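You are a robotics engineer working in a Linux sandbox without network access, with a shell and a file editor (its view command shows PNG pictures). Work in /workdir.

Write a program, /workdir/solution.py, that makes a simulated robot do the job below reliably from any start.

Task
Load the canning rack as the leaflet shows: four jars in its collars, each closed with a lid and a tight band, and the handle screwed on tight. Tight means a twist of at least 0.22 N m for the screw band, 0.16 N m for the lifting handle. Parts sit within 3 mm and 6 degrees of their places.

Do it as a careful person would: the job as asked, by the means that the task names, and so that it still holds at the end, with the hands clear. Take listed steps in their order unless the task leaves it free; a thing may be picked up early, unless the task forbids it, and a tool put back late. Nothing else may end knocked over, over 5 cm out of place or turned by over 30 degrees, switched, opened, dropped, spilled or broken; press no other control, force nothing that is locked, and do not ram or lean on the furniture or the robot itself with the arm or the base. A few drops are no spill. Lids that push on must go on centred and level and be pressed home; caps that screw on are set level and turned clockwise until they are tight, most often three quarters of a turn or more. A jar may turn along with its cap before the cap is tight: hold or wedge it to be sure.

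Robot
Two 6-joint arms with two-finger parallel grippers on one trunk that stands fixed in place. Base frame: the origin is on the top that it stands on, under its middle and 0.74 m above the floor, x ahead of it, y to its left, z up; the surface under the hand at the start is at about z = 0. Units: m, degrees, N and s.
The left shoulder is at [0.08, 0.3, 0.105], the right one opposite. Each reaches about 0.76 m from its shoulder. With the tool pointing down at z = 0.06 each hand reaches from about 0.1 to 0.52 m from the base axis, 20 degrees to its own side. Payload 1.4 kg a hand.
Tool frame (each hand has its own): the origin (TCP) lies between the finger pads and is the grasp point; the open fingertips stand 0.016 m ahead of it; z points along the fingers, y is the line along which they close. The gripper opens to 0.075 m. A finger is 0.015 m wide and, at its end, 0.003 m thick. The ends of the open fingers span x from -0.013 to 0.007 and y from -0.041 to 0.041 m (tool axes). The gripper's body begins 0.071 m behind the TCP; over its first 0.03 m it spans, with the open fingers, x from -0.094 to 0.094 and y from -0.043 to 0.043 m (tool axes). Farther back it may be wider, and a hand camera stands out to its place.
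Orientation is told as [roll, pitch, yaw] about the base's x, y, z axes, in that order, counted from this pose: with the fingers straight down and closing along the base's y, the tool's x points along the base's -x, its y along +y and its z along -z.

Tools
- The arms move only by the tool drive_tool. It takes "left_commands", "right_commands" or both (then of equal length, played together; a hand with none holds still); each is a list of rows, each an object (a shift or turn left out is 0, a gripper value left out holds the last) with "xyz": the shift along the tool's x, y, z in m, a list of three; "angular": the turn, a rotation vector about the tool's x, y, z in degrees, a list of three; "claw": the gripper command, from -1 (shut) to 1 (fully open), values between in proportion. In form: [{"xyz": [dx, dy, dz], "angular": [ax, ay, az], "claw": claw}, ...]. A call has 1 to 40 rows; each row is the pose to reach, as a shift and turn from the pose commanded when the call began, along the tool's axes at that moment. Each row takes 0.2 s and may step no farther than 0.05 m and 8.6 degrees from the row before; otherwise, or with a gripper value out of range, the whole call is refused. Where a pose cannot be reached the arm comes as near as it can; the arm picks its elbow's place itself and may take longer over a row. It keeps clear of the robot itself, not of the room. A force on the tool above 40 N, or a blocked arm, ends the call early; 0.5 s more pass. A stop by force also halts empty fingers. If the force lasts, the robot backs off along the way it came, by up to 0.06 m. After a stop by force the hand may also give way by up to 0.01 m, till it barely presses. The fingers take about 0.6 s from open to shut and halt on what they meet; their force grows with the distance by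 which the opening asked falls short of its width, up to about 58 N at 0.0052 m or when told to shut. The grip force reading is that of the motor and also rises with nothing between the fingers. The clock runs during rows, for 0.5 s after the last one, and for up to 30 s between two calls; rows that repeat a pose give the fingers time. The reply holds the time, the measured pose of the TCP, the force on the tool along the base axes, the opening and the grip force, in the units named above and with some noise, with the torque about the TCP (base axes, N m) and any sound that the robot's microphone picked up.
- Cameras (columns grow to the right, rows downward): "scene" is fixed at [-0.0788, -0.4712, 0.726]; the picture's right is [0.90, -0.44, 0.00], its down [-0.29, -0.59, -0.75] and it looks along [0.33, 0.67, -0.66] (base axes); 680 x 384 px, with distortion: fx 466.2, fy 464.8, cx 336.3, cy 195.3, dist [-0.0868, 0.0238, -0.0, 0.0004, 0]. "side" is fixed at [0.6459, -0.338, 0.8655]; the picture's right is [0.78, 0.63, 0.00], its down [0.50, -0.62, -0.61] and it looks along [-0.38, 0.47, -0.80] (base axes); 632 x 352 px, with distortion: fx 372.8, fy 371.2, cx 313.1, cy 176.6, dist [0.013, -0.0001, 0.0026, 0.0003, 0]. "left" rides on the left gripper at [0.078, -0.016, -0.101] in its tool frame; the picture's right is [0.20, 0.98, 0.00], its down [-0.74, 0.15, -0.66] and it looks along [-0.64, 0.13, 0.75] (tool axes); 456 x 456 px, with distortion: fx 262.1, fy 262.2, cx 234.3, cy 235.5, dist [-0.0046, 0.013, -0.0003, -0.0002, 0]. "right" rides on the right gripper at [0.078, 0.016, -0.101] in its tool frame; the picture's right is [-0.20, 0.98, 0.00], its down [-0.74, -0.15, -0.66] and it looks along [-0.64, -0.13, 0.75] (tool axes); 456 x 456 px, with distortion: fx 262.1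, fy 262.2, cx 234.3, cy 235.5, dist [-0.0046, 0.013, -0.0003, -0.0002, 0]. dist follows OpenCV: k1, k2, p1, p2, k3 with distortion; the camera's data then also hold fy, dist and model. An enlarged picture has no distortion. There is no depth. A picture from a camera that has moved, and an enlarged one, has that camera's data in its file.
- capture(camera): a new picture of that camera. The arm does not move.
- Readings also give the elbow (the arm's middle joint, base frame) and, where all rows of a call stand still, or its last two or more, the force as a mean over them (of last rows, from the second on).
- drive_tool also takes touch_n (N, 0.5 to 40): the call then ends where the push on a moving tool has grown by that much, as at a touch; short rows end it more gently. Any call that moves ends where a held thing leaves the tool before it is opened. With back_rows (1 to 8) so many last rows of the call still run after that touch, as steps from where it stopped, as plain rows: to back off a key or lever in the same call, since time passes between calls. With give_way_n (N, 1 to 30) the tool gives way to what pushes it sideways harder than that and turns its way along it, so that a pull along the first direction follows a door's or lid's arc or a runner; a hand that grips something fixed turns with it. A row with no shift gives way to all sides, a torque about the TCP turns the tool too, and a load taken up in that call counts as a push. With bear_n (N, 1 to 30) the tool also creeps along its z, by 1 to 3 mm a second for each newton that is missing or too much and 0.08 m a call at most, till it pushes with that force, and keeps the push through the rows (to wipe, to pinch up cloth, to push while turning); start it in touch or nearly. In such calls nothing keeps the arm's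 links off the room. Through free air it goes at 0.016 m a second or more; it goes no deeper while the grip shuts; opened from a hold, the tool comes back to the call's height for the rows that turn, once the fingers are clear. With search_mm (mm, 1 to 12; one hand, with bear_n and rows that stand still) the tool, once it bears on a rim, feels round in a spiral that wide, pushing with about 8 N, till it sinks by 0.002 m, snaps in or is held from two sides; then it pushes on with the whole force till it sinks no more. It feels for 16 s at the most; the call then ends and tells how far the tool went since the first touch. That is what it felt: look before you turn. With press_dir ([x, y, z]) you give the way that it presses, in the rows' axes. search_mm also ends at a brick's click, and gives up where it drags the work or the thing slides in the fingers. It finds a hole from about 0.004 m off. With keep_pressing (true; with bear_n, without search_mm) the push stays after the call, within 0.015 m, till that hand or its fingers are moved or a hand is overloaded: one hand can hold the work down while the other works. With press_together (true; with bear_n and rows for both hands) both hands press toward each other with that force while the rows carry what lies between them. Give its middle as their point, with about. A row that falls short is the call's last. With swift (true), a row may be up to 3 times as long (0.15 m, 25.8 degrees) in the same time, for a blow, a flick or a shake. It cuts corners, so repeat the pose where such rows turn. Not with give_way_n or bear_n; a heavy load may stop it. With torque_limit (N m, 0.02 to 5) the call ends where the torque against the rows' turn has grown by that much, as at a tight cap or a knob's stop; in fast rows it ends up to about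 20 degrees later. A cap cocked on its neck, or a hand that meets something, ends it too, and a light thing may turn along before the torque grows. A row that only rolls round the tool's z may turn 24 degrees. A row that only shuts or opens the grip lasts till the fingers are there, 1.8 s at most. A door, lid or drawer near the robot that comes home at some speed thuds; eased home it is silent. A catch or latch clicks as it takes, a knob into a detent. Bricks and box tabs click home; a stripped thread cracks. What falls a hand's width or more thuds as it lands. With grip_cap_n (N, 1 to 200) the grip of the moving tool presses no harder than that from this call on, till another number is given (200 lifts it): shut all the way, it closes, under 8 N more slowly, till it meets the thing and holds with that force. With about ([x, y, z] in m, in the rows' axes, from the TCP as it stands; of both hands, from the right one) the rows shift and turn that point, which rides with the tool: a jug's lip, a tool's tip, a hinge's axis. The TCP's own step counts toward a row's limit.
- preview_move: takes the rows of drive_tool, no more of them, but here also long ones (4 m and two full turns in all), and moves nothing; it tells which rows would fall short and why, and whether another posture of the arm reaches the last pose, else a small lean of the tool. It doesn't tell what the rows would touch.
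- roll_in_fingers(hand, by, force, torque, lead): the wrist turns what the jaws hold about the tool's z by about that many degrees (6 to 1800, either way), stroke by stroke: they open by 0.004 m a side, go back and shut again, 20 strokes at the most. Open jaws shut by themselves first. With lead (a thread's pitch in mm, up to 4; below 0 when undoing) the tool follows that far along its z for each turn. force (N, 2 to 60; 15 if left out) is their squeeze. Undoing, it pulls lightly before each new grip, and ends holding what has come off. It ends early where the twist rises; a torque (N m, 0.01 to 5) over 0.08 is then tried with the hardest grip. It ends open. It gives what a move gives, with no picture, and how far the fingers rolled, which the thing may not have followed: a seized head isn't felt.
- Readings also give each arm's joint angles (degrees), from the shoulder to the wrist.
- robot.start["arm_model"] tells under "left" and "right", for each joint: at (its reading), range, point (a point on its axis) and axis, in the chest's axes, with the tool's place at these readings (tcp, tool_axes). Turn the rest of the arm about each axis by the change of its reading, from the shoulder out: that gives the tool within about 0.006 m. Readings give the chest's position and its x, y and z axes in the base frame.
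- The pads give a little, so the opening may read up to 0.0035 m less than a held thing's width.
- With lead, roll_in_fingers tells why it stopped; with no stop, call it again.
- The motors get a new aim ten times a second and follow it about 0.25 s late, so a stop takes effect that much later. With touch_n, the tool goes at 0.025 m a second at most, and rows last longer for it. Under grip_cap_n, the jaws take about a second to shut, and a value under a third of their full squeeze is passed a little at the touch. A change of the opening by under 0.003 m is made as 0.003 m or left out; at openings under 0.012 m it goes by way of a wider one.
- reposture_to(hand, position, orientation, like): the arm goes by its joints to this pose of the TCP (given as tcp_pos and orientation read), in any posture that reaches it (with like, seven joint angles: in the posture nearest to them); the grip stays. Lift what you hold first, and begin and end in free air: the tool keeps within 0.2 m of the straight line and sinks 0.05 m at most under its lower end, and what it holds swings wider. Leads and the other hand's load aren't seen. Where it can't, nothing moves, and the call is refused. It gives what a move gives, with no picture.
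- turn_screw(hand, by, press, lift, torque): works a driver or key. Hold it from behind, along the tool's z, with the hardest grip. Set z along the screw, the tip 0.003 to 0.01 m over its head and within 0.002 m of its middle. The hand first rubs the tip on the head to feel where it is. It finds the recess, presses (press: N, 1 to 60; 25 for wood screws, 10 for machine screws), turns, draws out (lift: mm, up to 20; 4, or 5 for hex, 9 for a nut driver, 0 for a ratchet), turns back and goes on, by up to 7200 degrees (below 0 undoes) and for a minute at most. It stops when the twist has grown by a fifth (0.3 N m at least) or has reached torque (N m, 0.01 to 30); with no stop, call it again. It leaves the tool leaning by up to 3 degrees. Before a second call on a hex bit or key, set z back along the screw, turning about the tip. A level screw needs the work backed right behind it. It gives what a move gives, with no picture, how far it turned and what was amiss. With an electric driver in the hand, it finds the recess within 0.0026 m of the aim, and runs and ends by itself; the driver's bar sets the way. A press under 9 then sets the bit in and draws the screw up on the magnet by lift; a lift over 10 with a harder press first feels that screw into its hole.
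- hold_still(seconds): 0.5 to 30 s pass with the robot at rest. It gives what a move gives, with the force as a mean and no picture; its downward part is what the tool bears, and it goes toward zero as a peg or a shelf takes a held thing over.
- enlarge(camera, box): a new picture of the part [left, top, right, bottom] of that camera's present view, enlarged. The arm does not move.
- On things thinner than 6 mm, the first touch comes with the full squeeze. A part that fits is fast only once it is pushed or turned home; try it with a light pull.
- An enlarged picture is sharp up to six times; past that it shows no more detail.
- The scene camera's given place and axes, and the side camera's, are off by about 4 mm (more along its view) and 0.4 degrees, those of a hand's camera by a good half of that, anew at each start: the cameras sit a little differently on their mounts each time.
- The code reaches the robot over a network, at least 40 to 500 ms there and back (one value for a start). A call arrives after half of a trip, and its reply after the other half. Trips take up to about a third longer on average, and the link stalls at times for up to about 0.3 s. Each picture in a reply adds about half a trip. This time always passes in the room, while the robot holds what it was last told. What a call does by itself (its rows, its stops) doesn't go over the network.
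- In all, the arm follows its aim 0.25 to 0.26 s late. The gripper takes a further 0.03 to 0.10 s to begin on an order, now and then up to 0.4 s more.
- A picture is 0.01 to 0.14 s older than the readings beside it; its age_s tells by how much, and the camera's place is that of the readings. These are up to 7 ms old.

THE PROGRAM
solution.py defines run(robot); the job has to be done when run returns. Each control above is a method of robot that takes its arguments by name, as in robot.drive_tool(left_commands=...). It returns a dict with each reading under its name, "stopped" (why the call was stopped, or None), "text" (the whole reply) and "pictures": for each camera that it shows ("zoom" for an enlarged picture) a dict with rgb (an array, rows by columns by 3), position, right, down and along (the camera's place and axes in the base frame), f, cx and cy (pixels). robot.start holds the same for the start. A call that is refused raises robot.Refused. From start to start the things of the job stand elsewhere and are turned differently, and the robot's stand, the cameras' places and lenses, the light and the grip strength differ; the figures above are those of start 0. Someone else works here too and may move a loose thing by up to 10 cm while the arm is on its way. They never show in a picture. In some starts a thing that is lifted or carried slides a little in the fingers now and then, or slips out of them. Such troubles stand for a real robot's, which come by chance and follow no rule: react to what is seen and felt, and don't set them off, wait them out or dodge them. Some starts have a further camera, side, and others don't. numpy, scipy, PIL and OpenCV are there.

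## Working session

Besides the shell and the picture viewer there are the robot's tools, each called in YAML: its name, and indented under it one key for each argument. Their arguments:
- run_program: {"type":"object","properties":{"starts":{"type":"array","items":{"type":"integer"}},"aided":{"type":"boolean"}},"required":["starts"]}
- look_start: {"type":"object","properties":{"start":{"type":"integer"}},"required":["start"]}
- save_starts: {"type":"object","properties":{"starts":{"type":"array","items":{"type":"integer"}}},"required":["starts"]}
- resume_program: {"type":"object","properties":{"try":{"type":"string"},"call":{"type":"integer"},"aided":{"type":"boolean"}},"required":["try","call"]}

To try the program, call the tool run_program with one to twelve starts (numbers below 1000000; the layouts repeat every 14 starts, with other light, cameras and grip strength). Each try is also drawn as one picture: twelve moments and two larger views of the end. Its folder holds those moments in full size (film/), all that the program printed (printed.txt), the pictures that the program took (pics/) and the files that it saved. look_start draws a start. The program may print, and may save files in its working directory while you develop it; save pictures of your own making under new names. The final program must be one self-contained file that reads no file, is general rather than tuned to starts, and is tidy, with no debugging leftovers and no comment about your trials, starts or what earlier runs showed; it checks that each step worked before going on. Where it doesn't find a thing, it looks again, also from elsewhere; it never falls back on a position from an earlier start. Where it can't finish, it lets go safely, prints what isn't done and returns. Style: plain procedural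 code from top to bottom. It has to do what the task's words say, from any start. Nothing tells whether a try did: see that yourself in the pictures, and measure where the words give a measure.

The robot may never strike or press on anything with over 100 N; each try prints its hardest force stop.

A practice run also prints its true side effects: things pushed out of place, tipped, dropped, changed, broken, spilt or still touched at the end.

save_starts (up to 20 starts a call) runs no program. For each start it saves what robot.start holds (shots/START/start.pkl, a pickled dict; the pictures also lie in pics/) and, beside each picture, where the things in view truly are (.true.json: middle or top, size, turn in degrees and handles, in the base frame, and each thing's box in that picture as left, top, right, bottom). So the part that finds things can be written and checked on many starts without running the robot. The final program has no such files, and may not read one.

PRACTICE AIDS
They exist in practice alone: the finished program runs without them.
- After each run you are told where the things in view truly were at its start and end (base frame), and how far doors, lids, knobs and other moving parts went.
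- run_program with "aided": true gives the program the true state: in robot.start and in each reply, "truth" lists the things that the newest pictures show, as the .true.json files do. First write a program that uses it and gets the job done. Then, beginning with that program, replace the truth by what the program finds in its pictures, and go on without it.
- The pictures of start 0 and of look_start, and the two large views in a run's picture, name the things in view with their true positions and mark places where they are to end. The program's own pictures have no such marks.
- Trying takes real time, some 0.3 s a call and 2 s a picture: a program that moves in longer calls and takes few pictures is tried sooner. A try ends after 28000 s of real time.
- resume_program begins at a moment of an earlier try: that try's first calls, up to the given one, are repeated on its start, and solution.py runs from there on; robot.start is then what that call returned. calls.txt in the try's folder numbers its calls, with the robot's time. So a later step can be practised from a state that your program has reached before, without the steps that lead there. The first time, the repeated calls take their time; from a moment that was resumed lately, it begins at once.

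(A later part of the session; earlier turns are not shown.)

run_program:
  starts: [77,78,79,80,81,82,83,84,85,86]

```text
start 77: the program ran to its end; ended at 1244 s after 717 calls; force stops 0; side effects: none; picture: runs/062_start77/film.png
truly, at the start (base frame, m): canning rack middle [0.315, 0.121, 0.012], turned -91.0 degrees; currant jelly jar middle [0.3, 0.281, 0.032], turned -11.0 degrees; sealing lid middle [0.267, 0.481, 0.026], turned -85.0 degrees; currant jelly jar middle [0.391, 0.355, 0.032], turned 49.0 degrees; sealing lid middle [0.274, 0.397, 0.026], turned -85.0 degrees; currant jelly jar middle [0.133, 0.189, 0.032], turned 107.0 degrees; sealing lid middle [0.316, -0.213, 0.026], turned -113.0 degrees; currant jelly jar middle [0.46, 0.023, 0.032], turned -144.0 degrees; sealing lid middle [0.283, -0.291, 0.026], turned -113.0 degrees; lifting handle middle [0.179, -0.195, 0.012], turned -137.0 degrees; screw band middle [0.382, 0.471, 0.007], turned -113.0 degrees; screw band middle [0.172, 0.313, 0.007], turned 96.0 degrees; screw band middle [0.346, -0.058, 0.007], turned -89.0 degrees; screw band middle [0.46, -0.152, 0.007], turned -4.0 degrees; lid stand middle [0.299, -0.252, 0.012], turned -113.0 degrees; enamel canning pot middle [0.585, -0.4, 0.083], turned -90.0 degrees
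truly, at the end (base frame, m): canning rack middle [0.313, 0.117, 0.012], turned -93.0 degrees; currant jelly jar middle [0.264, 0.073, 0.036], turned 118.0 degrees; sealing lid middle [0.361, 0.159, 0.067], turned 34.0 degrees; currant jelly jar middle [0.361, 0.16, 0.036], turned 117.0 degrees; sealing lid middle [0.269, 0.165, 0.067], turned 30.0 degrees; currant jelly jar middle [0.268, 0.164, 0.036], turned -45.0 degrees; sealing lid middle [0.356, 0.069, 0.067], turned 92.0 degrees; currant jelly jar middle [0.356, 0.068, 0.036], turned 77.0 degrees; sealing lid middle [0.264, 0.073, 0.067], turned 0.0 degrees; lifting handle middle [0.313, 0.117, 0.067], turned -56.0 degrees; screw band middle [0.361, 0.16, 0.064], turned -30.0 degrees; screw band middle [0.268, 0.164, 0.064], turned 88.0 degrees; screw band middle [0.356, 0.068, 0.064], turned 47.0 degrees; screw band middle [0.264, 0.073, 0.064], turned -115.0 degrees; lid stand middle [0.27, 0.439, 0.012], turned -85.0 degrees; lid stand middle [0.299, -0.252, 0.012], turned -113.0 degrees
The rack is loaded: four jars with lids and tight bands, and the handle is tight.

start 78: the program ran to its end; ended at 1218 s after 701 calls; force stops 0; side effects: none; picture: runs/062_start78/film.png
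truly, at the start (base frame, m): canning rack middle [0.234, 0.078, 0.012], turned -111.0 degrees; currant jelly jar middle [0.414, 0.221, 0.032], turned -172.0 degrees; sealing lid middle [0.287, 0.495, 0.026], turned -108.0 degrees; currant jelly jar middle [0.164, 0.241, 0.032], turned 177.0 degrees; sealing lid middle [0.261, 0.415, 0.026], turned -108.0 degrees; currant jelly jar middle [0.154, -0.176, 0.032], turned 20.0 degrees; sealing lid middle [0.257, -0.099, 0.026], turned -89.0 degrees; currant jelly jar middle [0.466, 0.064, 0.032], turned -70.0 degrees; lifting handle middle [0.37, -0.17, 0.012], turned 60.0 degrees; screw band middle [0.271, 0.281, 0.007], turned -109.0 degrees; screw band middle [0.358, 0.329, 0.007], turned -5.0 degrees; screw band middle [0.498, -0.209, 0.007], turned 125.0 degrees; screw band middle [0.35, -0.235, 0.007], turned 131.0 degrees; enamel canning pot middle [0.585, -0.4, 0.083], turned -90.0 degrees; lid stand middle [0.274, 0.455, 0.012], turned -108.0 degrees; handle stand middle [0.478, -0.106, 0.011], turned -103.0 degrees
truly, at the end (base frame, m): canning rack middle [0.231, 0.074, 0.012], turned -112.0 degrees; currant jelly jar middle [0.205, 0.133, 0.036], turned 81.0 degrees; sealing lid middle [0.291, 0.098, 0.067], turned 10.0 degrees; currant jelly jar middle [0.291, 0.098, 0.036], turned -100.0 degrees; sealing lid middle [0.205, 0.133, 0.067], turned 23.0 degrees; currant jelly jar middle [0.256, 0.013, 0.036], turned 130.0 degrees; sealing lid middle [0.171, 0.049, 0.067], turned 116.0 degrees; currant jelly jar middle [0.171, 0.049, 0.036], turned 103.0 degrees; sealing lid middle [0.256, 0.014, 0.067], turned 74.0 degrees; lifting handle middle [0.231, 0.074, 0.067], turned -127.0 degrees; screw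 band middle [0.256, 0.013, 0.064], turned -87.0 degrees; screw band middle [0.291, 0.098, 0.064], turned 20.0 degrees; screw band middle [0.205, 0.133, 0.064], turned -159.0 degrees; screw band middle [0.171, 0.049, 0.064], turned -155.0 degrees; lid stand middle [0.274, 0.455, 0.012], turned -108.0 degrees; lid stand middle [0.258, -0.141, 0.012], turned -89.0 degrees
The rack is loaded: four jars with lids and tight bands, and the handle is tight.

start 79: the program ran to its end; ended at 1322 s after 686 calls; force stops 0; side effects: none; picture: runs/062_start79/film.png
truly, at the start (base frame, m): canning rack middle [0.289, 0.293, 0.012], turned 96.0 degrees; currant jelly jar middle [0.064, 0.44, 0.032], turned 97.0 degrees; sealing lid middle [0.225, 0.556, 0.026], turned -109.0 degrees; currant jelly jar middle [0.362, 0.475, 0.032], turned -163.0 degrees; sealing lid middle [0.198, 0.476, 0.026], turned -109.0 degrees; currant jelly jar middle [0.251, 0.144, 0.032], turned 96.0 degrees; sealing lid middle [0.263, 0.057, 0.026], turned -96.0 degrees; currant jelly jar middle [0.44, 0.177, 0.032], turned 59.0 degrees; sealing lid middle [0.254, -0.027, 0.026], turned -96.0 degrees; lifting handle middle [0.427, 0.272, 0.012], turned -162.0 degrees; screw band middle [0.362, 0.711, 0.007], turned 137.0 degrees; screw band middle [0.372, 0.582, 0.007], turned 122.0 degrees; screw band middle [0.385, -0.018, 0.007], turned 129.0 degrees; screw band middle [0.138, 0.205, 0.007], turned 33.0 degrees; enamel canning pot middle [0.585, -0.25, 0.083], turned -90.0 degrees; canning leaflet middle [0.629, 0.292, 0.133], turned -89.0 degrees
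truly, at the end (base frame, m): canning rack middle [0.29, 0.289, 0.012], turned 95.0 degrees; currant jelly jar middle [0.332, 0.338, 0.036], turned -167.0 degrees; sealing lid middle [0.34, 0.246, 0.067], turned -9.0 degrees; currant jelly jar middle [0.248, 0.238, 0.036], turned -20.0 degrees; sealing lid middle [0.239, 0.331, 0.067], turned 9.0 degrees; currant jelly jar middle [0.34, 0.246, 0.036], turned -64.0 degrees; sealing lid middle [0.333, 0.338, 0.067], turned 139.0 degrees; currant jelly jar middle [0.239, 0.33, 0.036], turned 4.0 degrees; sealing lid middle [0.248, 0.239, 0.067], turned 123.0 degrees; lifting handle middle [0.29, 0.289, 0.067], turned 43.0 degrees; screw band middle [0.239, 0.33, 0.064], turned 163.0 degrees; screw band middle [0.248, 0.238, 0.064], turned -138.0 degrees; screw band middle [0.34, 0.246, 0.064], turned -12.0 degrees; screw band middle [0.332, 0.338, 0.064], turned 126.0 degrees; lid stand middle [0.212, 0.516, 0.012], turned -109.0 degrees; lid stand middle [0.259, 0.015, 0.012], turned -96.0 degrees
The rack is loaded: four jars with lids and tight bands, and the handle is tight.

start 80: the program ran to its end; ended at 1284 s after 731 calls; force stops 0; side effects: none; picture: runs/062_start80/film.png
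truly, at the start (base frame, m): canning rack middle [0.246, -0.21, 0.012], turned -154.0 degrees; currant jelly jar middle [0.448, -0.111, 0.032], turned -121.0 degrees; sealing lid middle [0.323, 0.091, 0.026], turned -112.0 degrees; currant jelly jar middle [0.167, 0.043, 0.032], turned 127.0 degrees; sealing lid middle [0.292, 0.013, 0.026], turned -112.0 degrees; currant jelly jar middle [0.308, -0.469, 0.032], turned 15.0 degrees; sealing lid middle [0.294, -0.571, 0.026], turned -95.0 degrees; currant jelly jar middle [0.205, -0.776, 0.032], turned 83.0 degrees; sealing lid middle [0.286, -0.654, 0.026], turned -95.0 degrees; lifting handle middle [0.283, -0.756, 0.012], turned -111.0 degrees; screw band middle [0.076, -0.121, 0.007], turned -116.0 degrees; screw band middle [0.433, -0.312, 0.007], turned -27.0 degrees; screw band middle [0.131, -0.555, 0.007], turned 111.0 degrees; screw band middle [0.521, -0.59, 0.007], turned 15.0 degrees; handle stand middle [0.44, -0.465, 0.011], turned -90.0 degrees; stoneware crock middle [0.585, 0.2, 0.076], turned -90.0 degrees
truly, at the end (base frame, m): canning rack middle [0.249, -0.213, 0.012], turned -155.0 degrees; currant jelly jar middle [0.189, -0.19, 0.036], turned -61.0 degrees; sealing lid middle [0.273, -0.152, 0.067], turned 40.0 degrees; currant jelly jar middle [0.31, -0.236, 0.036], turned -31.0 degrees; sealing lid middle [0.311, -0.236, 0.067], turned -70.0 degrees; currant jelly jar middle [0.227, -0.274, 0.036], turned -144.0 degrees; sealing lid middle [0.189, -0.19, 0.067], turned 150.0 degrees; currant jelly jar middle [0.273, -0.152, 0.036], turned 17.0 degrees; sealing lid middle [0.227, -0.274, 0.067], turned 17.0 degrees; lifting handle middle [0.249, -0.213, 0.067], turned -72.0 degrees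; screw band middle [0.273, -0.152, 0.064], turned -56.0 degrees; screw band middle [0.31, -0.236, 0.064], turned 165.0 degrees; screw band middle [0.189, -0.19, 0.064], turned -75.0 degrees; screw band middle [0.227, -0.274, 0.064], turned 135.0 degrees; lid stand middle [0.29, -0.612, 0.012], turned -95.0 degrees; lid stand middle [0.307, 0.052, 0.012], turned -112.0 degrees
The rack is loaded: four jars with lids and tight bands, and the handle is tight.

start 81: the program ran to its end; ended at 1263 s after 731 calls; force stops 0; side effects: none; picture: runs/062_start81/film.png
truly, at the start (base frame, m): canning rack middle [0.281, 0.201, 0.012], turned -80.0 degrees; currant jelly jar middle [0.302, 0.391, 0.032], turned -7.0 degrees; sealing lid middle [0.278, 0.575, 0.026], turned -88.0 degrees; currant jelly jar middle [0.51, 0.457, 0.032], turned 10.0 degrees; sealing lid middle [0.282, 0.491, 0.026], turned -88.0 degrees; currant jelly jar middle [0.438, -0.075, 0.032], turned -77.0 degrees; sealing lid middle [0.259, 0.04, 0.026], turned -78.0 degrees; currant jelly jar middle [0.455, 0.152, 0.032], turned 17.0 degrees; sealing lid middle [0.277, -0.042, 0.026], turned -78.0 degrees; lifting handle middle [0.427, 0.366, 0.012], turned 107.0 degrees; screw band middle [0.4, 0.516, 0.007], turned 71.0 degrees; screw band middle [0.126, 0.438, 0.007], turned 164.0 degrees; screw band middle [0.094, 0.05, 0.007], turned 121.0 degrees; screw band middle [0.313, -0.236, 0.007], turned 160.0 degrees; enamel canning pot middle [0.585, -0.3, 0.083], turned -90.0 degrees; canning leaflet middle [0.629, 0.135, 0.133], turned -95.0 degrees
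truly, at the end (base frame, m): canning rack middle [0.28, 0.197, 0.012], turned -81.0 degrees; currant jelly jar middle [0.319, 0.249, 0.036], turned 120.0 degrees; sealing lid middle [0.227, 0.234, 0.067], turned -25.0 degrees; currant jelly jar middle [0.332, 0.158, 0.036], turned 129.0 degrees; sealing lid middle [0.318, 0.248, 0.067], turned 18.0 degrees; currant jelly jar middle [0.242, 0.144, 0.036], turned -106.0 degrees; sealing lid middle [0.242, 0.143, 0.067], turned 91.0 degrees; currant jelly jar middle [0.227, 0.234, 0.036], turned -65.0 degrees; sealing lid middle [0.331, 0.158, 0.067], turned 137.0 degrees; lifting handle middle [0.28, 0.197, 0.067], turned -49.0 degrees; screw band middle [0.227, 0.234, 0.064], turned 72.0 degrees; screw band middle [0.319, 0.249, 0.064], turned -162.0 degrees; screw band middle [0.242, 0.144, 0.064], turned 16.0 degrees; screw band middle [0.332, 0.158, 0.064], turned -64.0 degrees; lid stand middle [0.28, 0.533, 0.012], turned -88.0 degrees; enamel canning pot middle [0.585, -0.3, 0.083], turned -90.0 degrees
The rack is loaded: four jars with lids and tight bands, and the handle is tight.

start 82: the program ran to its end; ended at 1297 s after 764 calls; force stops 0; side effects: none; picture: runs/062_start82/film.png
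truly, at the start (base frame, m): canning rack middle [0.166, 0.121, 0.012], turned -164.0 degrees; currant jelly jar middle [0.475, 0.425, 0.032], turned 6.0 degrees; sealing lid middle [0.209, 0.377, 0.026], turned -75.0 degrees; currant jelly jar middle [0.336, 0.058, 0.032], turned 158.0 degrees; sealing lid middle [0.23, 0.296, 0.026], turned -75.0 degrees; currant jelly jar middle [0.308, -0.054, 0.032], turned -125.0 degrees; sealing lid middle [0.284, -0.186, 0.026], turned -85.0 degrees; currant jelly jar middle [0.118, -0.077, 0.032], turned -108.0 degrees; sealing lid middle [0.291, -0.27, 0.026], turned -85.0 degrees; lifting handle middle [0.396, -0.3, 0.012], turned -19.0 degrees; screw band middle [0.447, 0.254, 0.007], turned 0.0 degrees; screw band middle [0.335, 0.319, 0.007], turned -93.0 degrees; screw band middle [0.42, 0.096, 0.007], turned -102.0 degrees; screw band middle [0.201, -0.17, 0.007], turned 169.0 degrees; lid stand middle [0.287, -0.228, 0.012], turned -85.0 degrees; lid stand middle [0.219, 0.337, 0.012], turned -75.0 degrees
truly, at the end (base frame, m): canning rack middle [0.163, 0.118, 0.012], turned -165.0 degrees; currant jelly jar middle [0.195, 0.174, 0.036], turned 173.0 degrees; sealing lid middle [0.196, 0.174, 0.067], turned -127.0 degrees; currant jelly jar middle [0.219, 0.085, 0.036], turned -54.0 degrees; sealing lid middle [0.105, 0.151, 0.067], turned -147.0 degrees; currant jelly jar middle [0.13, 0.063, 0.036], turned -78.0 degrees; sealing lid middle [0.219, 0.086, 0.067], turned 20.0 degrees; currant jelly jar middle [0.105, 0.15, 0.036], turned -143.0 degrees; sealing lid middle [0.131, 0.063, 0.067], turned 69.0 degrees; lifting handle middle [0.163, 0.118, 0.067], turned -124.0 degrees; screw band middle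 [0.105, 0.15, 0.064], turned 103.0 degrees; screw band middle [0.219, 0.085, 0.064], turned -87.0 degrees; screw band middle [0.195, 0.174, 0.064], turned -65.0 degrees; screw band middle [0.13, 0.063, 0.064], turned -168.0 degrees; lid stand middle [0.219, 0.337, 0.012], turned -75.0 degrees; lid stand middle [0.287, -0.228, 0.012], turned -85.0 degrees
The rack is loaded: four jars with lids and tight bands, and the handle is tight.

start 83: the program ran to its end; ended at 1301 s after 722 calls; force stops 0; side effects: none; picture: runs/062_start83/film.png
truly, at the start (base frame, m): canning rack middle [0.286, 0.028, 0.012], turned -83.0 degrees; currant jelly jar middle [0.399, 0.19, 0.032], turned 34.0 degrees; sealing lid middle [0.32, 0.37, 0.026], turned -61.0 degrees; currant jelly jar middle [0.333, -0.175, 0.032], turned -171.0 degrees; sealing lid middle [0.36, 0.296, 0.026], turned -61.0 degrees; currant jelly jar middle [0.31, -0.47, 0.032], turned 0.0 degrees; sealing lid middle [0.253, -0.304, 0.026], turned -90.0 degrees; currant jelly jar middle [0.437, 0.07, 0.032], turned 55.0 degrees; sealing lid middle [0.253, -0.388, 0.026], turned -90.0 degrees; lifting handle middle [0.343, -0.305, 0.013], turned -106.0 degrees; screw band middle [0.517, 0.264, 0.007], turned -177.0 degrees; screw band middle [0.138, 0.141, 0.007], turned 13.0 degrees; screw band middle [0.099, -0.13, 0.007], turned 6.0 degrees; screw band middle [0.452, -0.055, 0.007], turned -61.0 degrees; lid stand middle [0.34, 0.333, 0.012], turned -61.0 degrees; handle stand middle [0.44, -0.165, 0.011], turned -90.0 degrees
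truly, at the end (base frame, m): canning rack middle [0.287, 0.025, 0.012], turned -83.0 degrees; currant jelly jar middle [0.235, 0.066, 0.036], turned -160.0 degrees; sealing lid middle [0.235, 0.066, 0.067], turned 36.0 degrees; currant jelly jar middle [0.247, -0.026, 0.036], turned -3.0 degrees; sealing lid middle [0.327, 0.075, 0.067], turned 68.0 degrees; currant jelly jar middle [0.337, -0.016, 0.036], turned 179.0 degrees; sealing lid middle [0.247, -0.026, 0.067], turned 104.0 degrees; currant jelly jar middle [0.327, 0.075, 0.036], turned -63.0 degrees; sealing lid middle [0.337, -0.016, 0.067], turned 103.0 degrees; lifting handle middle [0.287, 0.025, 0.067], turned -132.0 degrees; screw band middle [0.327, 0.075, 0.064], turned 139.0 degrees; screw band middle [0.235, 0.066, 0.064], turned 127.0 degrees; screw band middle [0.247, -0.026, 0.064], turned 44.0 degrees; screw band middle [0.337, -0.016, 0.064], turned -93.0 degrees; lid stand middle [0.253, -0.346, 0.012], turned -90.0 degrees; lid stand middle [0.34, 0.333, 0.012], turned -61.0 degrees
The rack is loaded: four jars with lids and tight bands, and the handle is tight.

start 84: the program ran to its end; ended at 1472 s after 758 calls; force stops 0; side effects: none; picture: runs/062_start84/film.png
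truly, at the start (base frame, m): canning rack middle [0.3, 0.2, 0.012], turned -90.0 degrees; currant jelly jar middle [0.072, 0.461, 0.032], turned -176.0 degrees; sealing lid middle [0.221, 0.529, 0.026], turned -92.0 degrees; currant jelly jar middle [0.366, 0.544, 0.032], turned 24.0 degrees; sealing lid middle [0.218, 0.445, 0.026], turned -92.0 degrees; currant jelly jar middle [0.303, 0.015, 0.032], turned -83.0 degrees; sealing lid middle [0.28, -0.097, 0.026], turned -90.0 degrees; currant jelly jar middle [0.383, -0.093, 0.032], turned -93.0 degrees; sealing lid middle [0.28, -0.181, 0.026], turned -90.0 degrees; lifting handle middle [0.474, 0.146, 0.012], turned 7.0 degrees; screw band middle [0.435, 0.324, 0.007], turned 177.0 degrees; screw band middle [0.171, 0.342, 0.007], turned 177.0 degrees; screw band middle [0.103, 0.089, 0.007], turned 105.0 degrees; screw band middle [0.538, -0.026, 0.007], turned 17.0 degrees; enamel canning pot middle [0.585, -0.3, 0.083], turned -90.0 degrees; canning leaflet middle [0.62, 0.317, 0.133], turned -84.0 degrees
truly, at the end (base frame, m): canning rack middle [0.299, 0.195, 0.012], turned -91.0 degrees; currant jelly jar middle [0.345, 0.148, 0.036], turned -146.0 degrees; sealing lid middle [0.346, 0.242, 0.067], turned 14.0 degrees; currant jelly jar middle [0.254, 0.241, 0.036], turned 127.0 degrees; sealing lid middle [0.254, 0.242, 0.067], turned 3.0 degrees; currant jelly jar middle [0.253, 0.15, 0.036], turned 141.0 degrees; sealing lid middle [0.346, 0.149, 0.067], turned -146.0 degrees; currant jelly jar middle [0.347, 0.241, 0.036], turned -46.0 degrees; sealing lid middle [0.253, 0.15, 0.067], turned 132.0 degrees; lifting handle middle [0.299, 0.195, 0.067], turned -128.0 degrees; screw band middle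 [0.254, 0.241, 0.064], turned 120.0 degrees; screw band middle [0.345, 0.148, 0.064], turned 146.0 degrees; screw band middle [0.253, 0.15, 0.064], turned -162.0 degrees; screw band middle [0.347, 0.241, 0.064], turned -159.0 degrees; lid stand middle [0.22, 0.487, 0.012], turned -92.0 degrees; lid stand middle [0.28, -0.139, 0.012], turned -90.0 degrees
The rack is loaded: four jars with lids and tight bands, and the handle is tight.

start 85: the program ran to its end; ended at 1432 s after 738 calls; force stops 0; side effects: none; picture: runs/062_start85/film.png
truly, at the start (base frame, m): canning rack middle [0.297, 0.204, 0.012], turned -90.0 degrees; currant jelly jar middle [0.152, 0.36, 0.032], turned -1.0 degrees; sealing lid middle [0.134, 0.548, 0.026], turned -56.0 degrees; currant jelly jar middle [0.39, 0.492, 0.032], turned 164.0 degrees; currant jelly jar middle [0.146, -0.17, 0.032], turned -65.0 degrees; sealing lid middle [0.353, 0.002, 0.026], turned -92.0 degrees; currant jelly jar middle [0.122, 0.14, 0.032], turned -29.0 degrees; sealing lid middle [0.35, -0.082, 0.026], turned -92.0 degrees; lifting handle middle [0.42, -0.265, 0.012], turned -64.0 degrees; screw band middle [0.399, 0.36, 0.007], turned -80.0 degrees; screw band middle [0.47, 0.179, 0.007], turned -17.0 degrees; screw band middle [0.181, 0.009, 0.007], turned 22.0 degrees; screw band middle [0.367, -0.195, 0.007], turned -83.0 degrees; enamel canning pot middle [0.589, -0.309, 0.083], turned -89.0 degrees; canning leaflet middle [0.637, 0.185, 0.133], turned -90.0 degrees; lid stand middle [0.352, -0.04, 0.012], turned -92.0 degrees
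truly, at the end (base frame, m): canning rack middle [0.297, 0.199, 0.012], turned -91.0 degrees; currant jelly jar middle [0.342, 0.151, 0.036], turned 74.0 degrees; sealing lid middle [0.342, 0.244, 0.067], turned 18.0 degrees; currant jelly jar middle [0.249, 0.154, 0.036], turned -152.0 degrees; sealing lid middle [0.343, 0.15, 0.067], turned 42.0 degrees; currant jelly jar middle [0.252, 0.245, 0.036], turned 75.0 degrees; sealing lid middle [0.252, 0.245, 0.067], turned 13.0 degrees; currant jelly jar middle [0.343, 0.244, 0.036], turned 176.0 degrees; sealing lid middle [0.249, 0.154, 0.067], turned -13.0 degrees; lifting handle middle [0.297, 0.199, 0.067], turned 10.0 degrees; screw band middle [0.343, 0.244, 0.064], turned -100.0 degrees; screw band middle [0.252, 0.245, 0.064], turned 139.0 degrees; screw band middle [0.342, 0.151, 0.064], turned 151.0 degrees; screw band middle [0.249, 0.154, 0.064], turned 55.0 degrees; lid stand middle [0.158, 0.513, 0.012], turned -56.0 degrees; lid stand middle [0.352, -0.04, 0.012], turned -92.0 degrees
The rack is loaded: four jars with lids and tight bands, and the handle is tight.

start 86: the program ran to its end; ended at 1306 s after 735 calls; force stops 0; side effects: none; picture: runs/062_start86/film.png
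truly, at the start (base frame, m): canning rack middle [0.191, -0.145, 0.012], turned -167.0 degrees; currant jelly jar middle [0.104, 0.011, 0.032], turned -24.0 degrees; sealing lid middle [0.25, 0.094, 0.026], turned -88.0 degrees; currant jelly jar middle [0.361, 0.169, 0.032], turned 163.0 degrees; sealing lid middle [0.252, 0.01, 0.026], turned -88.0 degrees; currant jelly jar middle [0.339, -0.217, 0.032], turned 105.0 degrees; sealing lid middle [0.281, -0.464, 0.026], turned -79.0 degrees; currant jelly jar middle [0.132, -0.449, 0.032], turned 130.0 degrees; sealing lid middle [0.298, -0.547, 0.026], turned -79.0 degrees; lifting handle middle [0.337, -0.157, 0.012], turned -110.0 degrees; screw band middle [0.442, -0.103, 0.007], turned -102.0 degrees; screw band middle [0.452, 0.056, 0.007], turned -34.0 degrees; screw band middle [0.345, -0.348, 0.007], turned 8.0 degrees; screw band middle [0.461, -0.503, 0.007], turned 36.0 degrees; handle stand middle [0.44, -0.365, 0.011], turned -90.0 degrees; stoneware crock middle [0.585, 0.3, 0.076], turned -90.0 degrees
truly, at the end (base frame, m): canning rack middle [0.193, -0.145, 0.012], turned -168.0 degrees; currant jelly jar middle [0.157, -0.199, 0.036], turned 172.0 degrees; sealing lid middle [0.23, -0.09, 0.067], turned -39.0 degrees; currant jelly jar middle [0.14, -0.109, 0.036], turned 151.0 degrees; sealing lid middle [0.248, -0.181, 0.067], turned 53.0 degrees; currant jelly jar middle [0.23, -0.091, 0.036], turned -54.0 degrees; sealing lid middle [0.156, -0.199, 0.067], turned 133.0 degrees; currant jelly jar middle [0.248, -0.181, 0.036], turned -15.0 degrees; sealing lid middle [0.14, -0.11, 0.067], turned -171.0 degrees; lifting handle middle [0.193, -0.145, 0.067], turned -27.0 degrees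; screw band middle [0.23, -0.091, 0.064], turned -105.0 degrees; screw band middle [0.14, -0.109, 0.064], turned -54.0 degrees; screw band middle [0.248, -0.181, 0.064], turned 121.0 degrees; screw band middle [0.157, -0.199, 0.064], turned 68.0 degrees; lid stand middle [0.29, -0.505, 0.012], turned -79.0 degrees; lid stand middle [0.251, 0.052, 0.012], turned -88.0 degrees
The rack is loaded: four jars with lids and tight bands, and the handle is tight.
```

```bash
cd /workdir; cmp solution.py tmp/solution_062.py && echo same build; for s in $(seq 77 86); do echo "$s: $(cat runs/062_start$s/printed.txt | tr '\n' '|')"; done; ls runs/062_start77; python3 - <<'E'
import numpy as np
R={77:((.313,.117,-93),[(.264,.073),(.361,.16),(.268,.164),(.356,.068)],[(.361,.159),(.269,.165),(.356,.069),(.264,.073)]),
78:((.231,.074,-112),[(.205,.133),(.291,.098),(.256,.013),(.171,.049)],[(.291,.098),(.205,.133),(.171,.049),(.256,.014)]),
79:((.29,.289,95),[(.332,.338),(.248,.238),(.34,.246),(.239,.33)],[(.34,.246),(.239,.331),(.333,.338),(.248,.239)]),
80:((.249,-.213,-155),[(.189,-.19),(.31,-.236),(.227,-.274),(.273,-.152)],[(.273,-.152),(.311,-.236),(.189,-.19),(.227,-.274)]),
81:((.28,.197,-81),[(.319,.249),(.332,.158),(.242,.144),(.227,.234)],[(.227,.234),(.318,.248),(.242,.143),(.331,.158)]),
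82:((.163,.118,-165),[(.195,.174),(.219,.085),(.13,.063),(.105,.15)],[(.196,.174),(.105,.151),(.219,.086),(.131,.063)]),
83:((.287,.025,-83),[(.235,.066),(.247,-.026),(.337,-.016),(.327,.075)],[(.235,.066),(.327,.075),(.247,-.026),(.337,-.016)]),
84:((.299,.195,-91),[(.345,.148),(.254,.241),(.253,.15),(.347,.241)],[(.346,.242),(.254,.242),(.346,.149),(.253,.15)]),
85:((.297,.199,-91),[(.342,.151),(.249,.154),(.252,.245),(.343,.244)],[(.342,.244),(.343,.15),(.252,.245),(.249,.154)]),
86:((.193,-.145,-168),[(.157,-.199),(.14,-.109),(.23,-.091),(.248,-.181)],[(.23,-.09),(.248,-.181),(.156,-.199),(.14,-.11)])}
for s,((x,y,a),J,L) in R.items():
    a=np.radians(a); M=np.array([[np.cos(a),-np.sin(a)],[np.sin(a),np.cos(a)]])
    C=np.array([[x,y]])+np.array([[i,j] for i in(-1,1) for j in(-1,1)])*.0458@M.T
    J=np.array(J);L=np.array(L)
    print(s,'jar-collar mm',np.round(1000*np.linalg.norm(J[:,None]-C,axis=2).min(1).max(),1),'lid-jar mm',np.round(1000*np.linalg.norm(L[:,None]-J,axis=2).min(1).max(),1))
from PIL import Image
o=Image.new('RGB',(640*3,400*4))
for i,s in enumerate(R):
    m=Image.open(f'runs/062_start{s}/film.png').convert('RGB'); o.paste(m.crop((0,600,640,1000)),(640*(i%3),400*(i//3)))
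o.save('tmp/ends_062.png')
E
grep -n "#" solution.py | grep -i "start\|trial\|run \|earlier\|test\|debug"; grep -n "torque\|TWIST" src/p8_screw.py | head -20
```

```text
same build
77: The rack is loaded: four jars with lids and tight bands, and the handle is tight.|
78: The rack is loaded: four jars with lids and tight bands, and the handle is tight.|
79: The rack is loaded: four jars with lids and tight bands, and the handle is tight.|
80: The rack is loaded: four jars with lids and tight bands, and the handle is tight.|
81: The rack is loaded: four jars with lids and tight bands, and the handle is tight.|
82: The rack is loaded: four jars with lids and tight bands, and the handle is tight.|
83: The rack is loaded: four jars with lids and tight bands, and the handle is tight.|
84: The rack is loaded: four jars with lids and tight bands, and the handle is tight.|
85: The rack is loaded: four jars with lids and tight bands, and the handle is tight.|
86: The rack is loaded: four jars with lids and tight bands, and the handle is tight.|
calls.txt
film
film.png
pics
printed.txt
solution.py
77 jar-collar mm 2.0 lid-jar mm 1.4
78 jar-collar mm 1.4 lid-jar mm 1.0
79 jar-collar mm 1.5 lid-jar mm 1.0
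80 jar-collar mm 1.9 lid-jar mm 1.0
81 jar-collar mm 1.2 lid-jar mm 1.4
82 jar-collar mm 1.9 lid-jar mm 1.0
83 jar-collar mm 1.5 lid-jar mm 0.0
84 jar-collar mm 1.7 lid-jar mm 1.4
85 jar-collar mm 1.4 lid-jar mm 1.4
86 jar-collar mm 1.8 lid-jar mm 1.0
53:    torques = np.array([(forward(arm["hand"], q + 1e-5 * joint)[0] - tip) @ force / 1e-5 for joint in np.eye(6)])
54:    return forward(arm["hand"], q + torques / JOINT_STIFFNESS)
136:                tight = bool(turn_about(arm, part["place"], end, 2.5, bear_n=12, torque_limit=0.28))
138:                stopped = turn_about(arm, part["place"], last, bear_n=12, torque_limit=0.16)
266:        turn_about(taker, handle["place"], last, bear_n=8, torque_limit=0.16)
```

View /workdir/runs/062_start84/film.png

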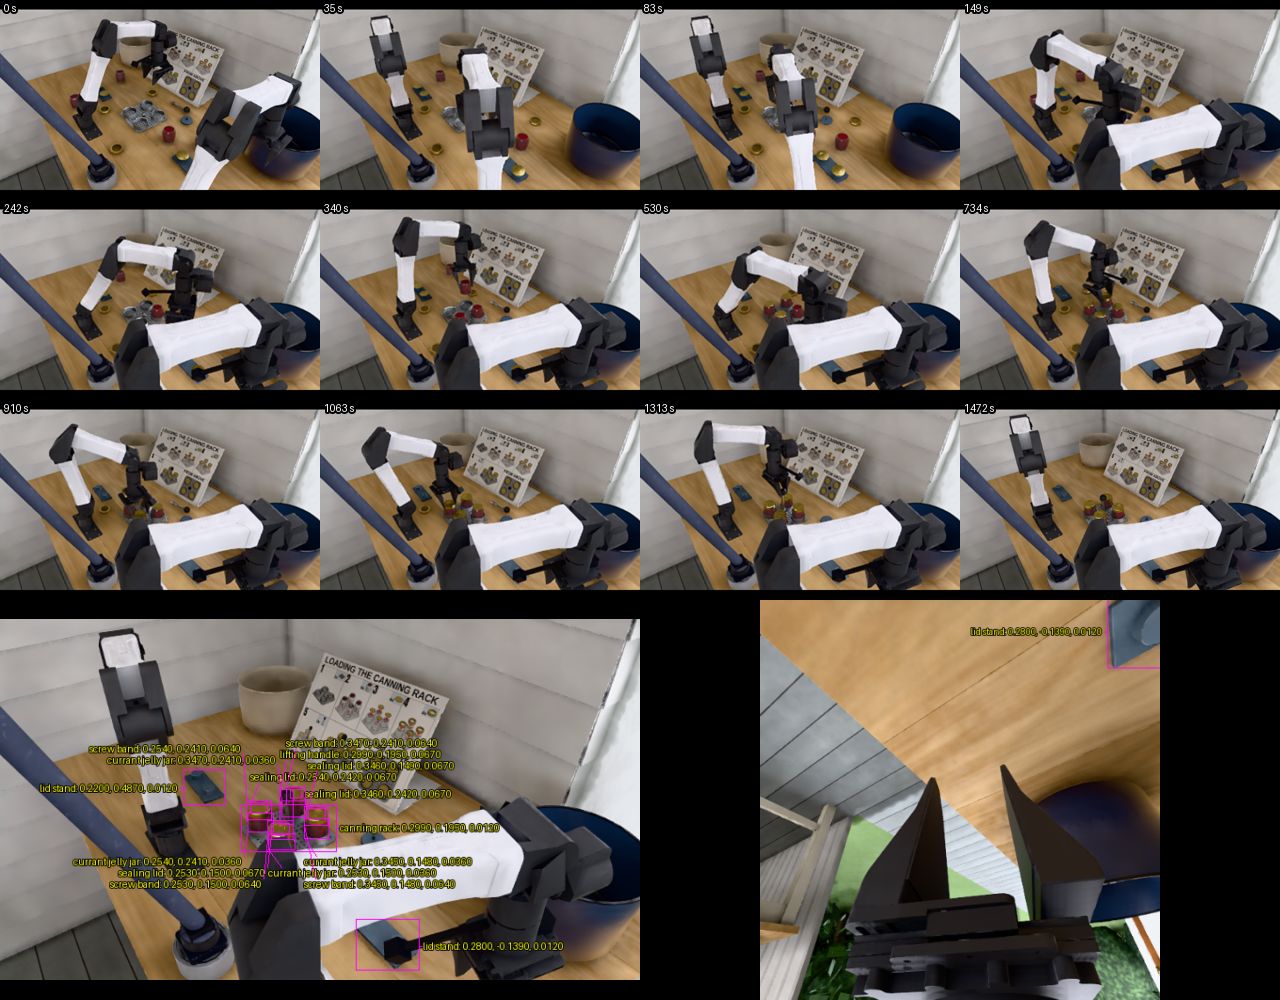

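View /workdir/tmp/ends_062.png

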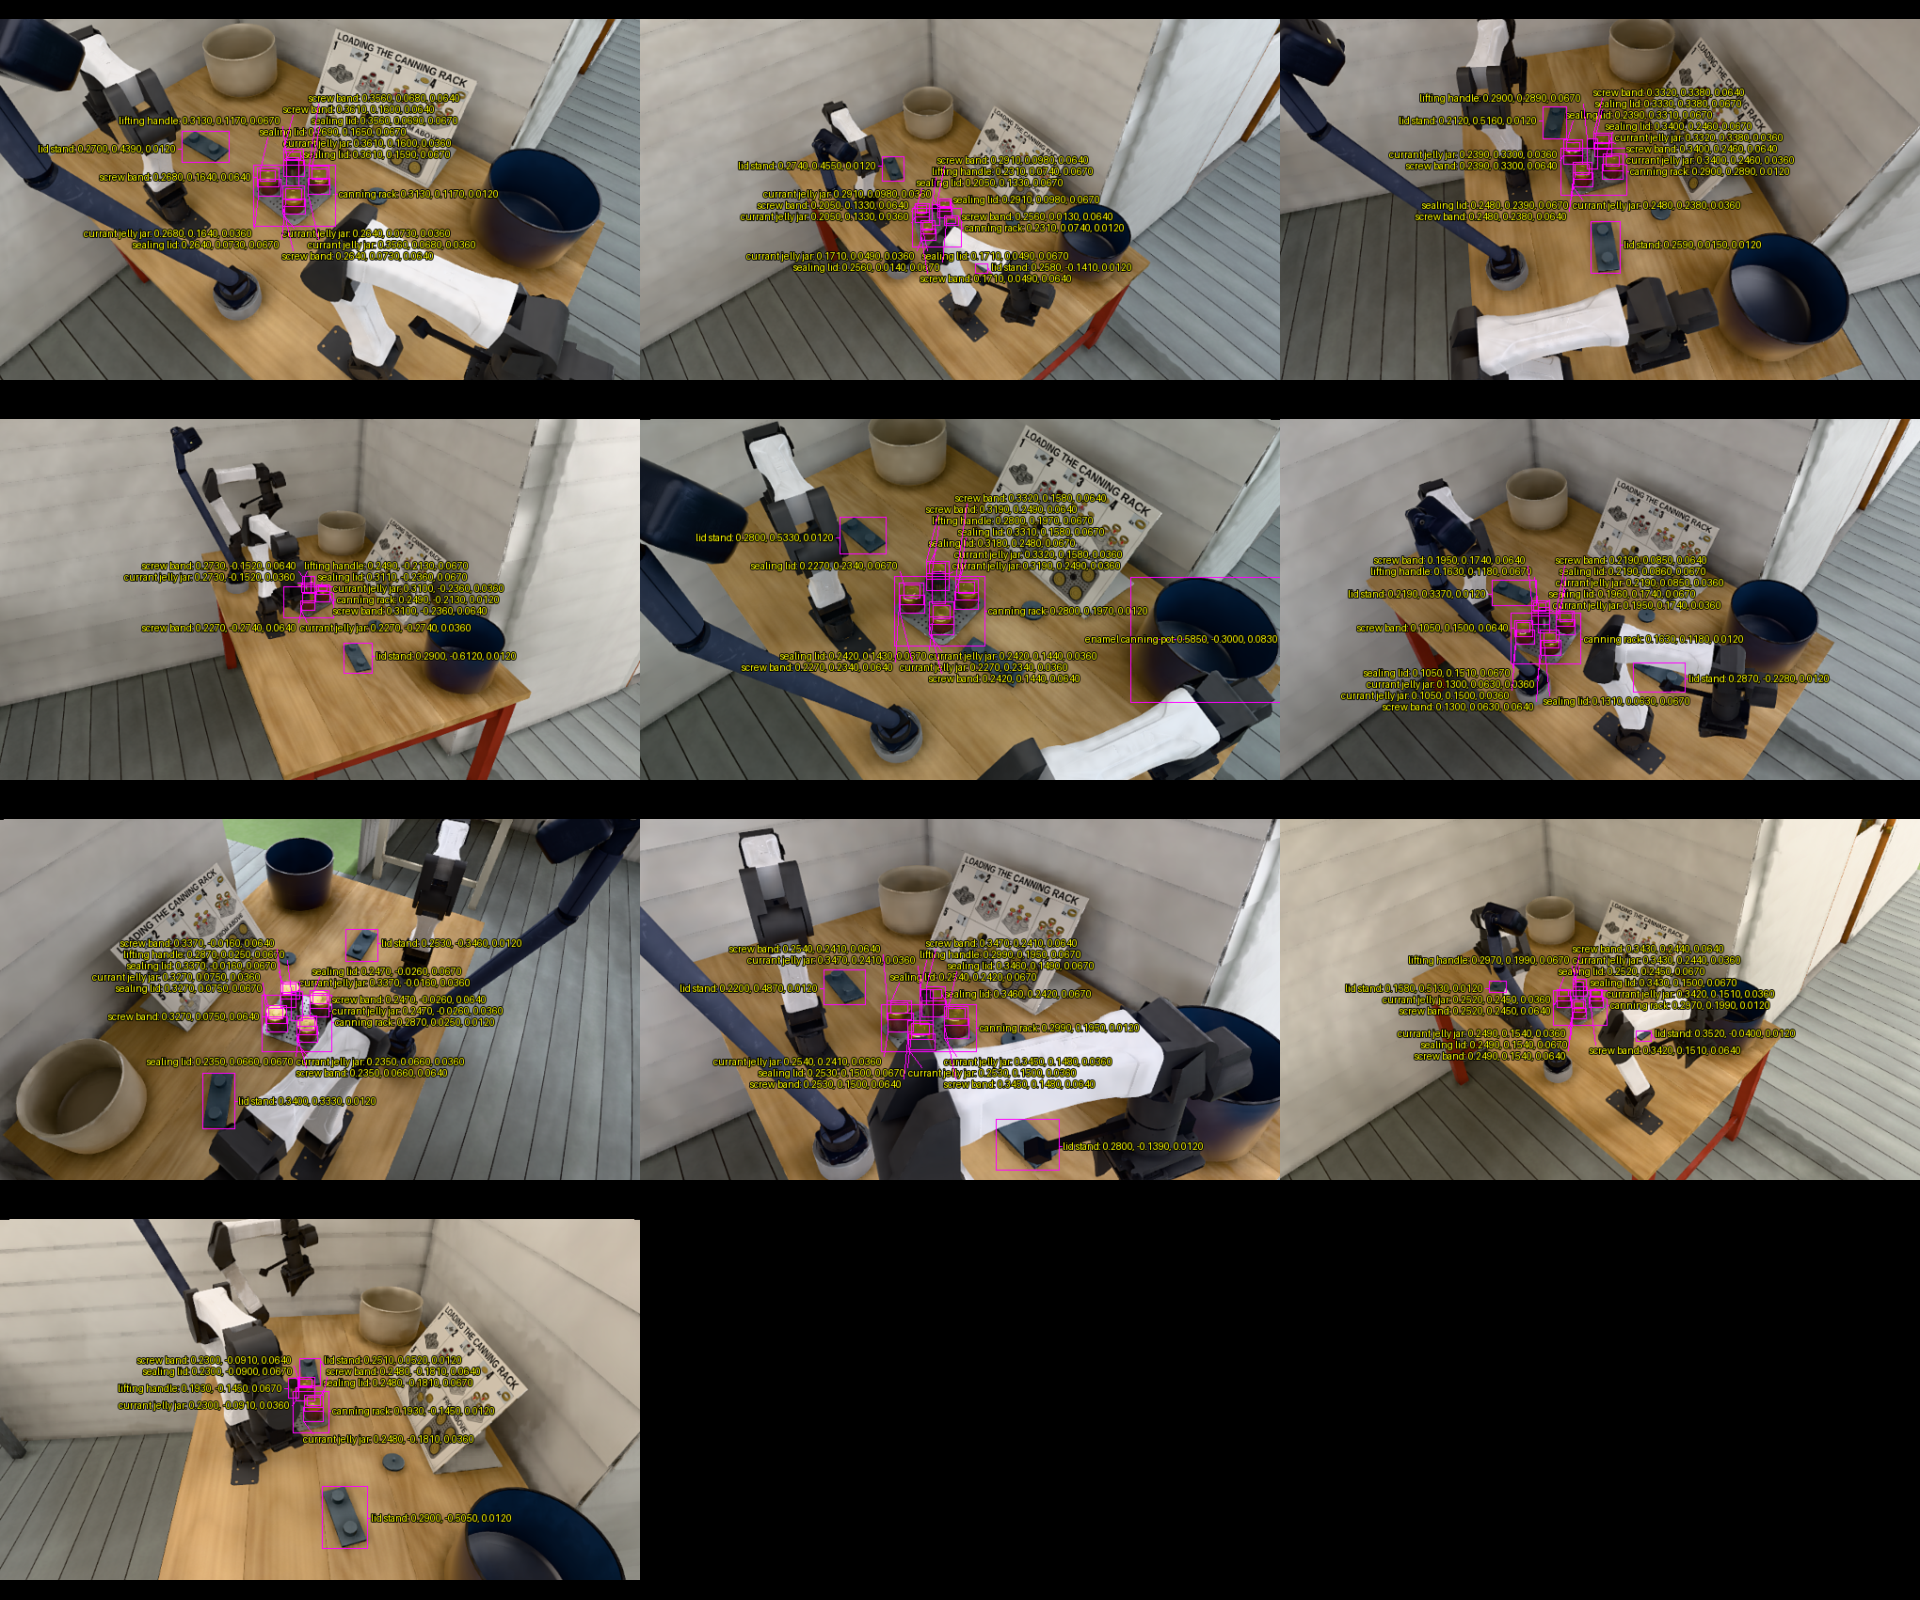

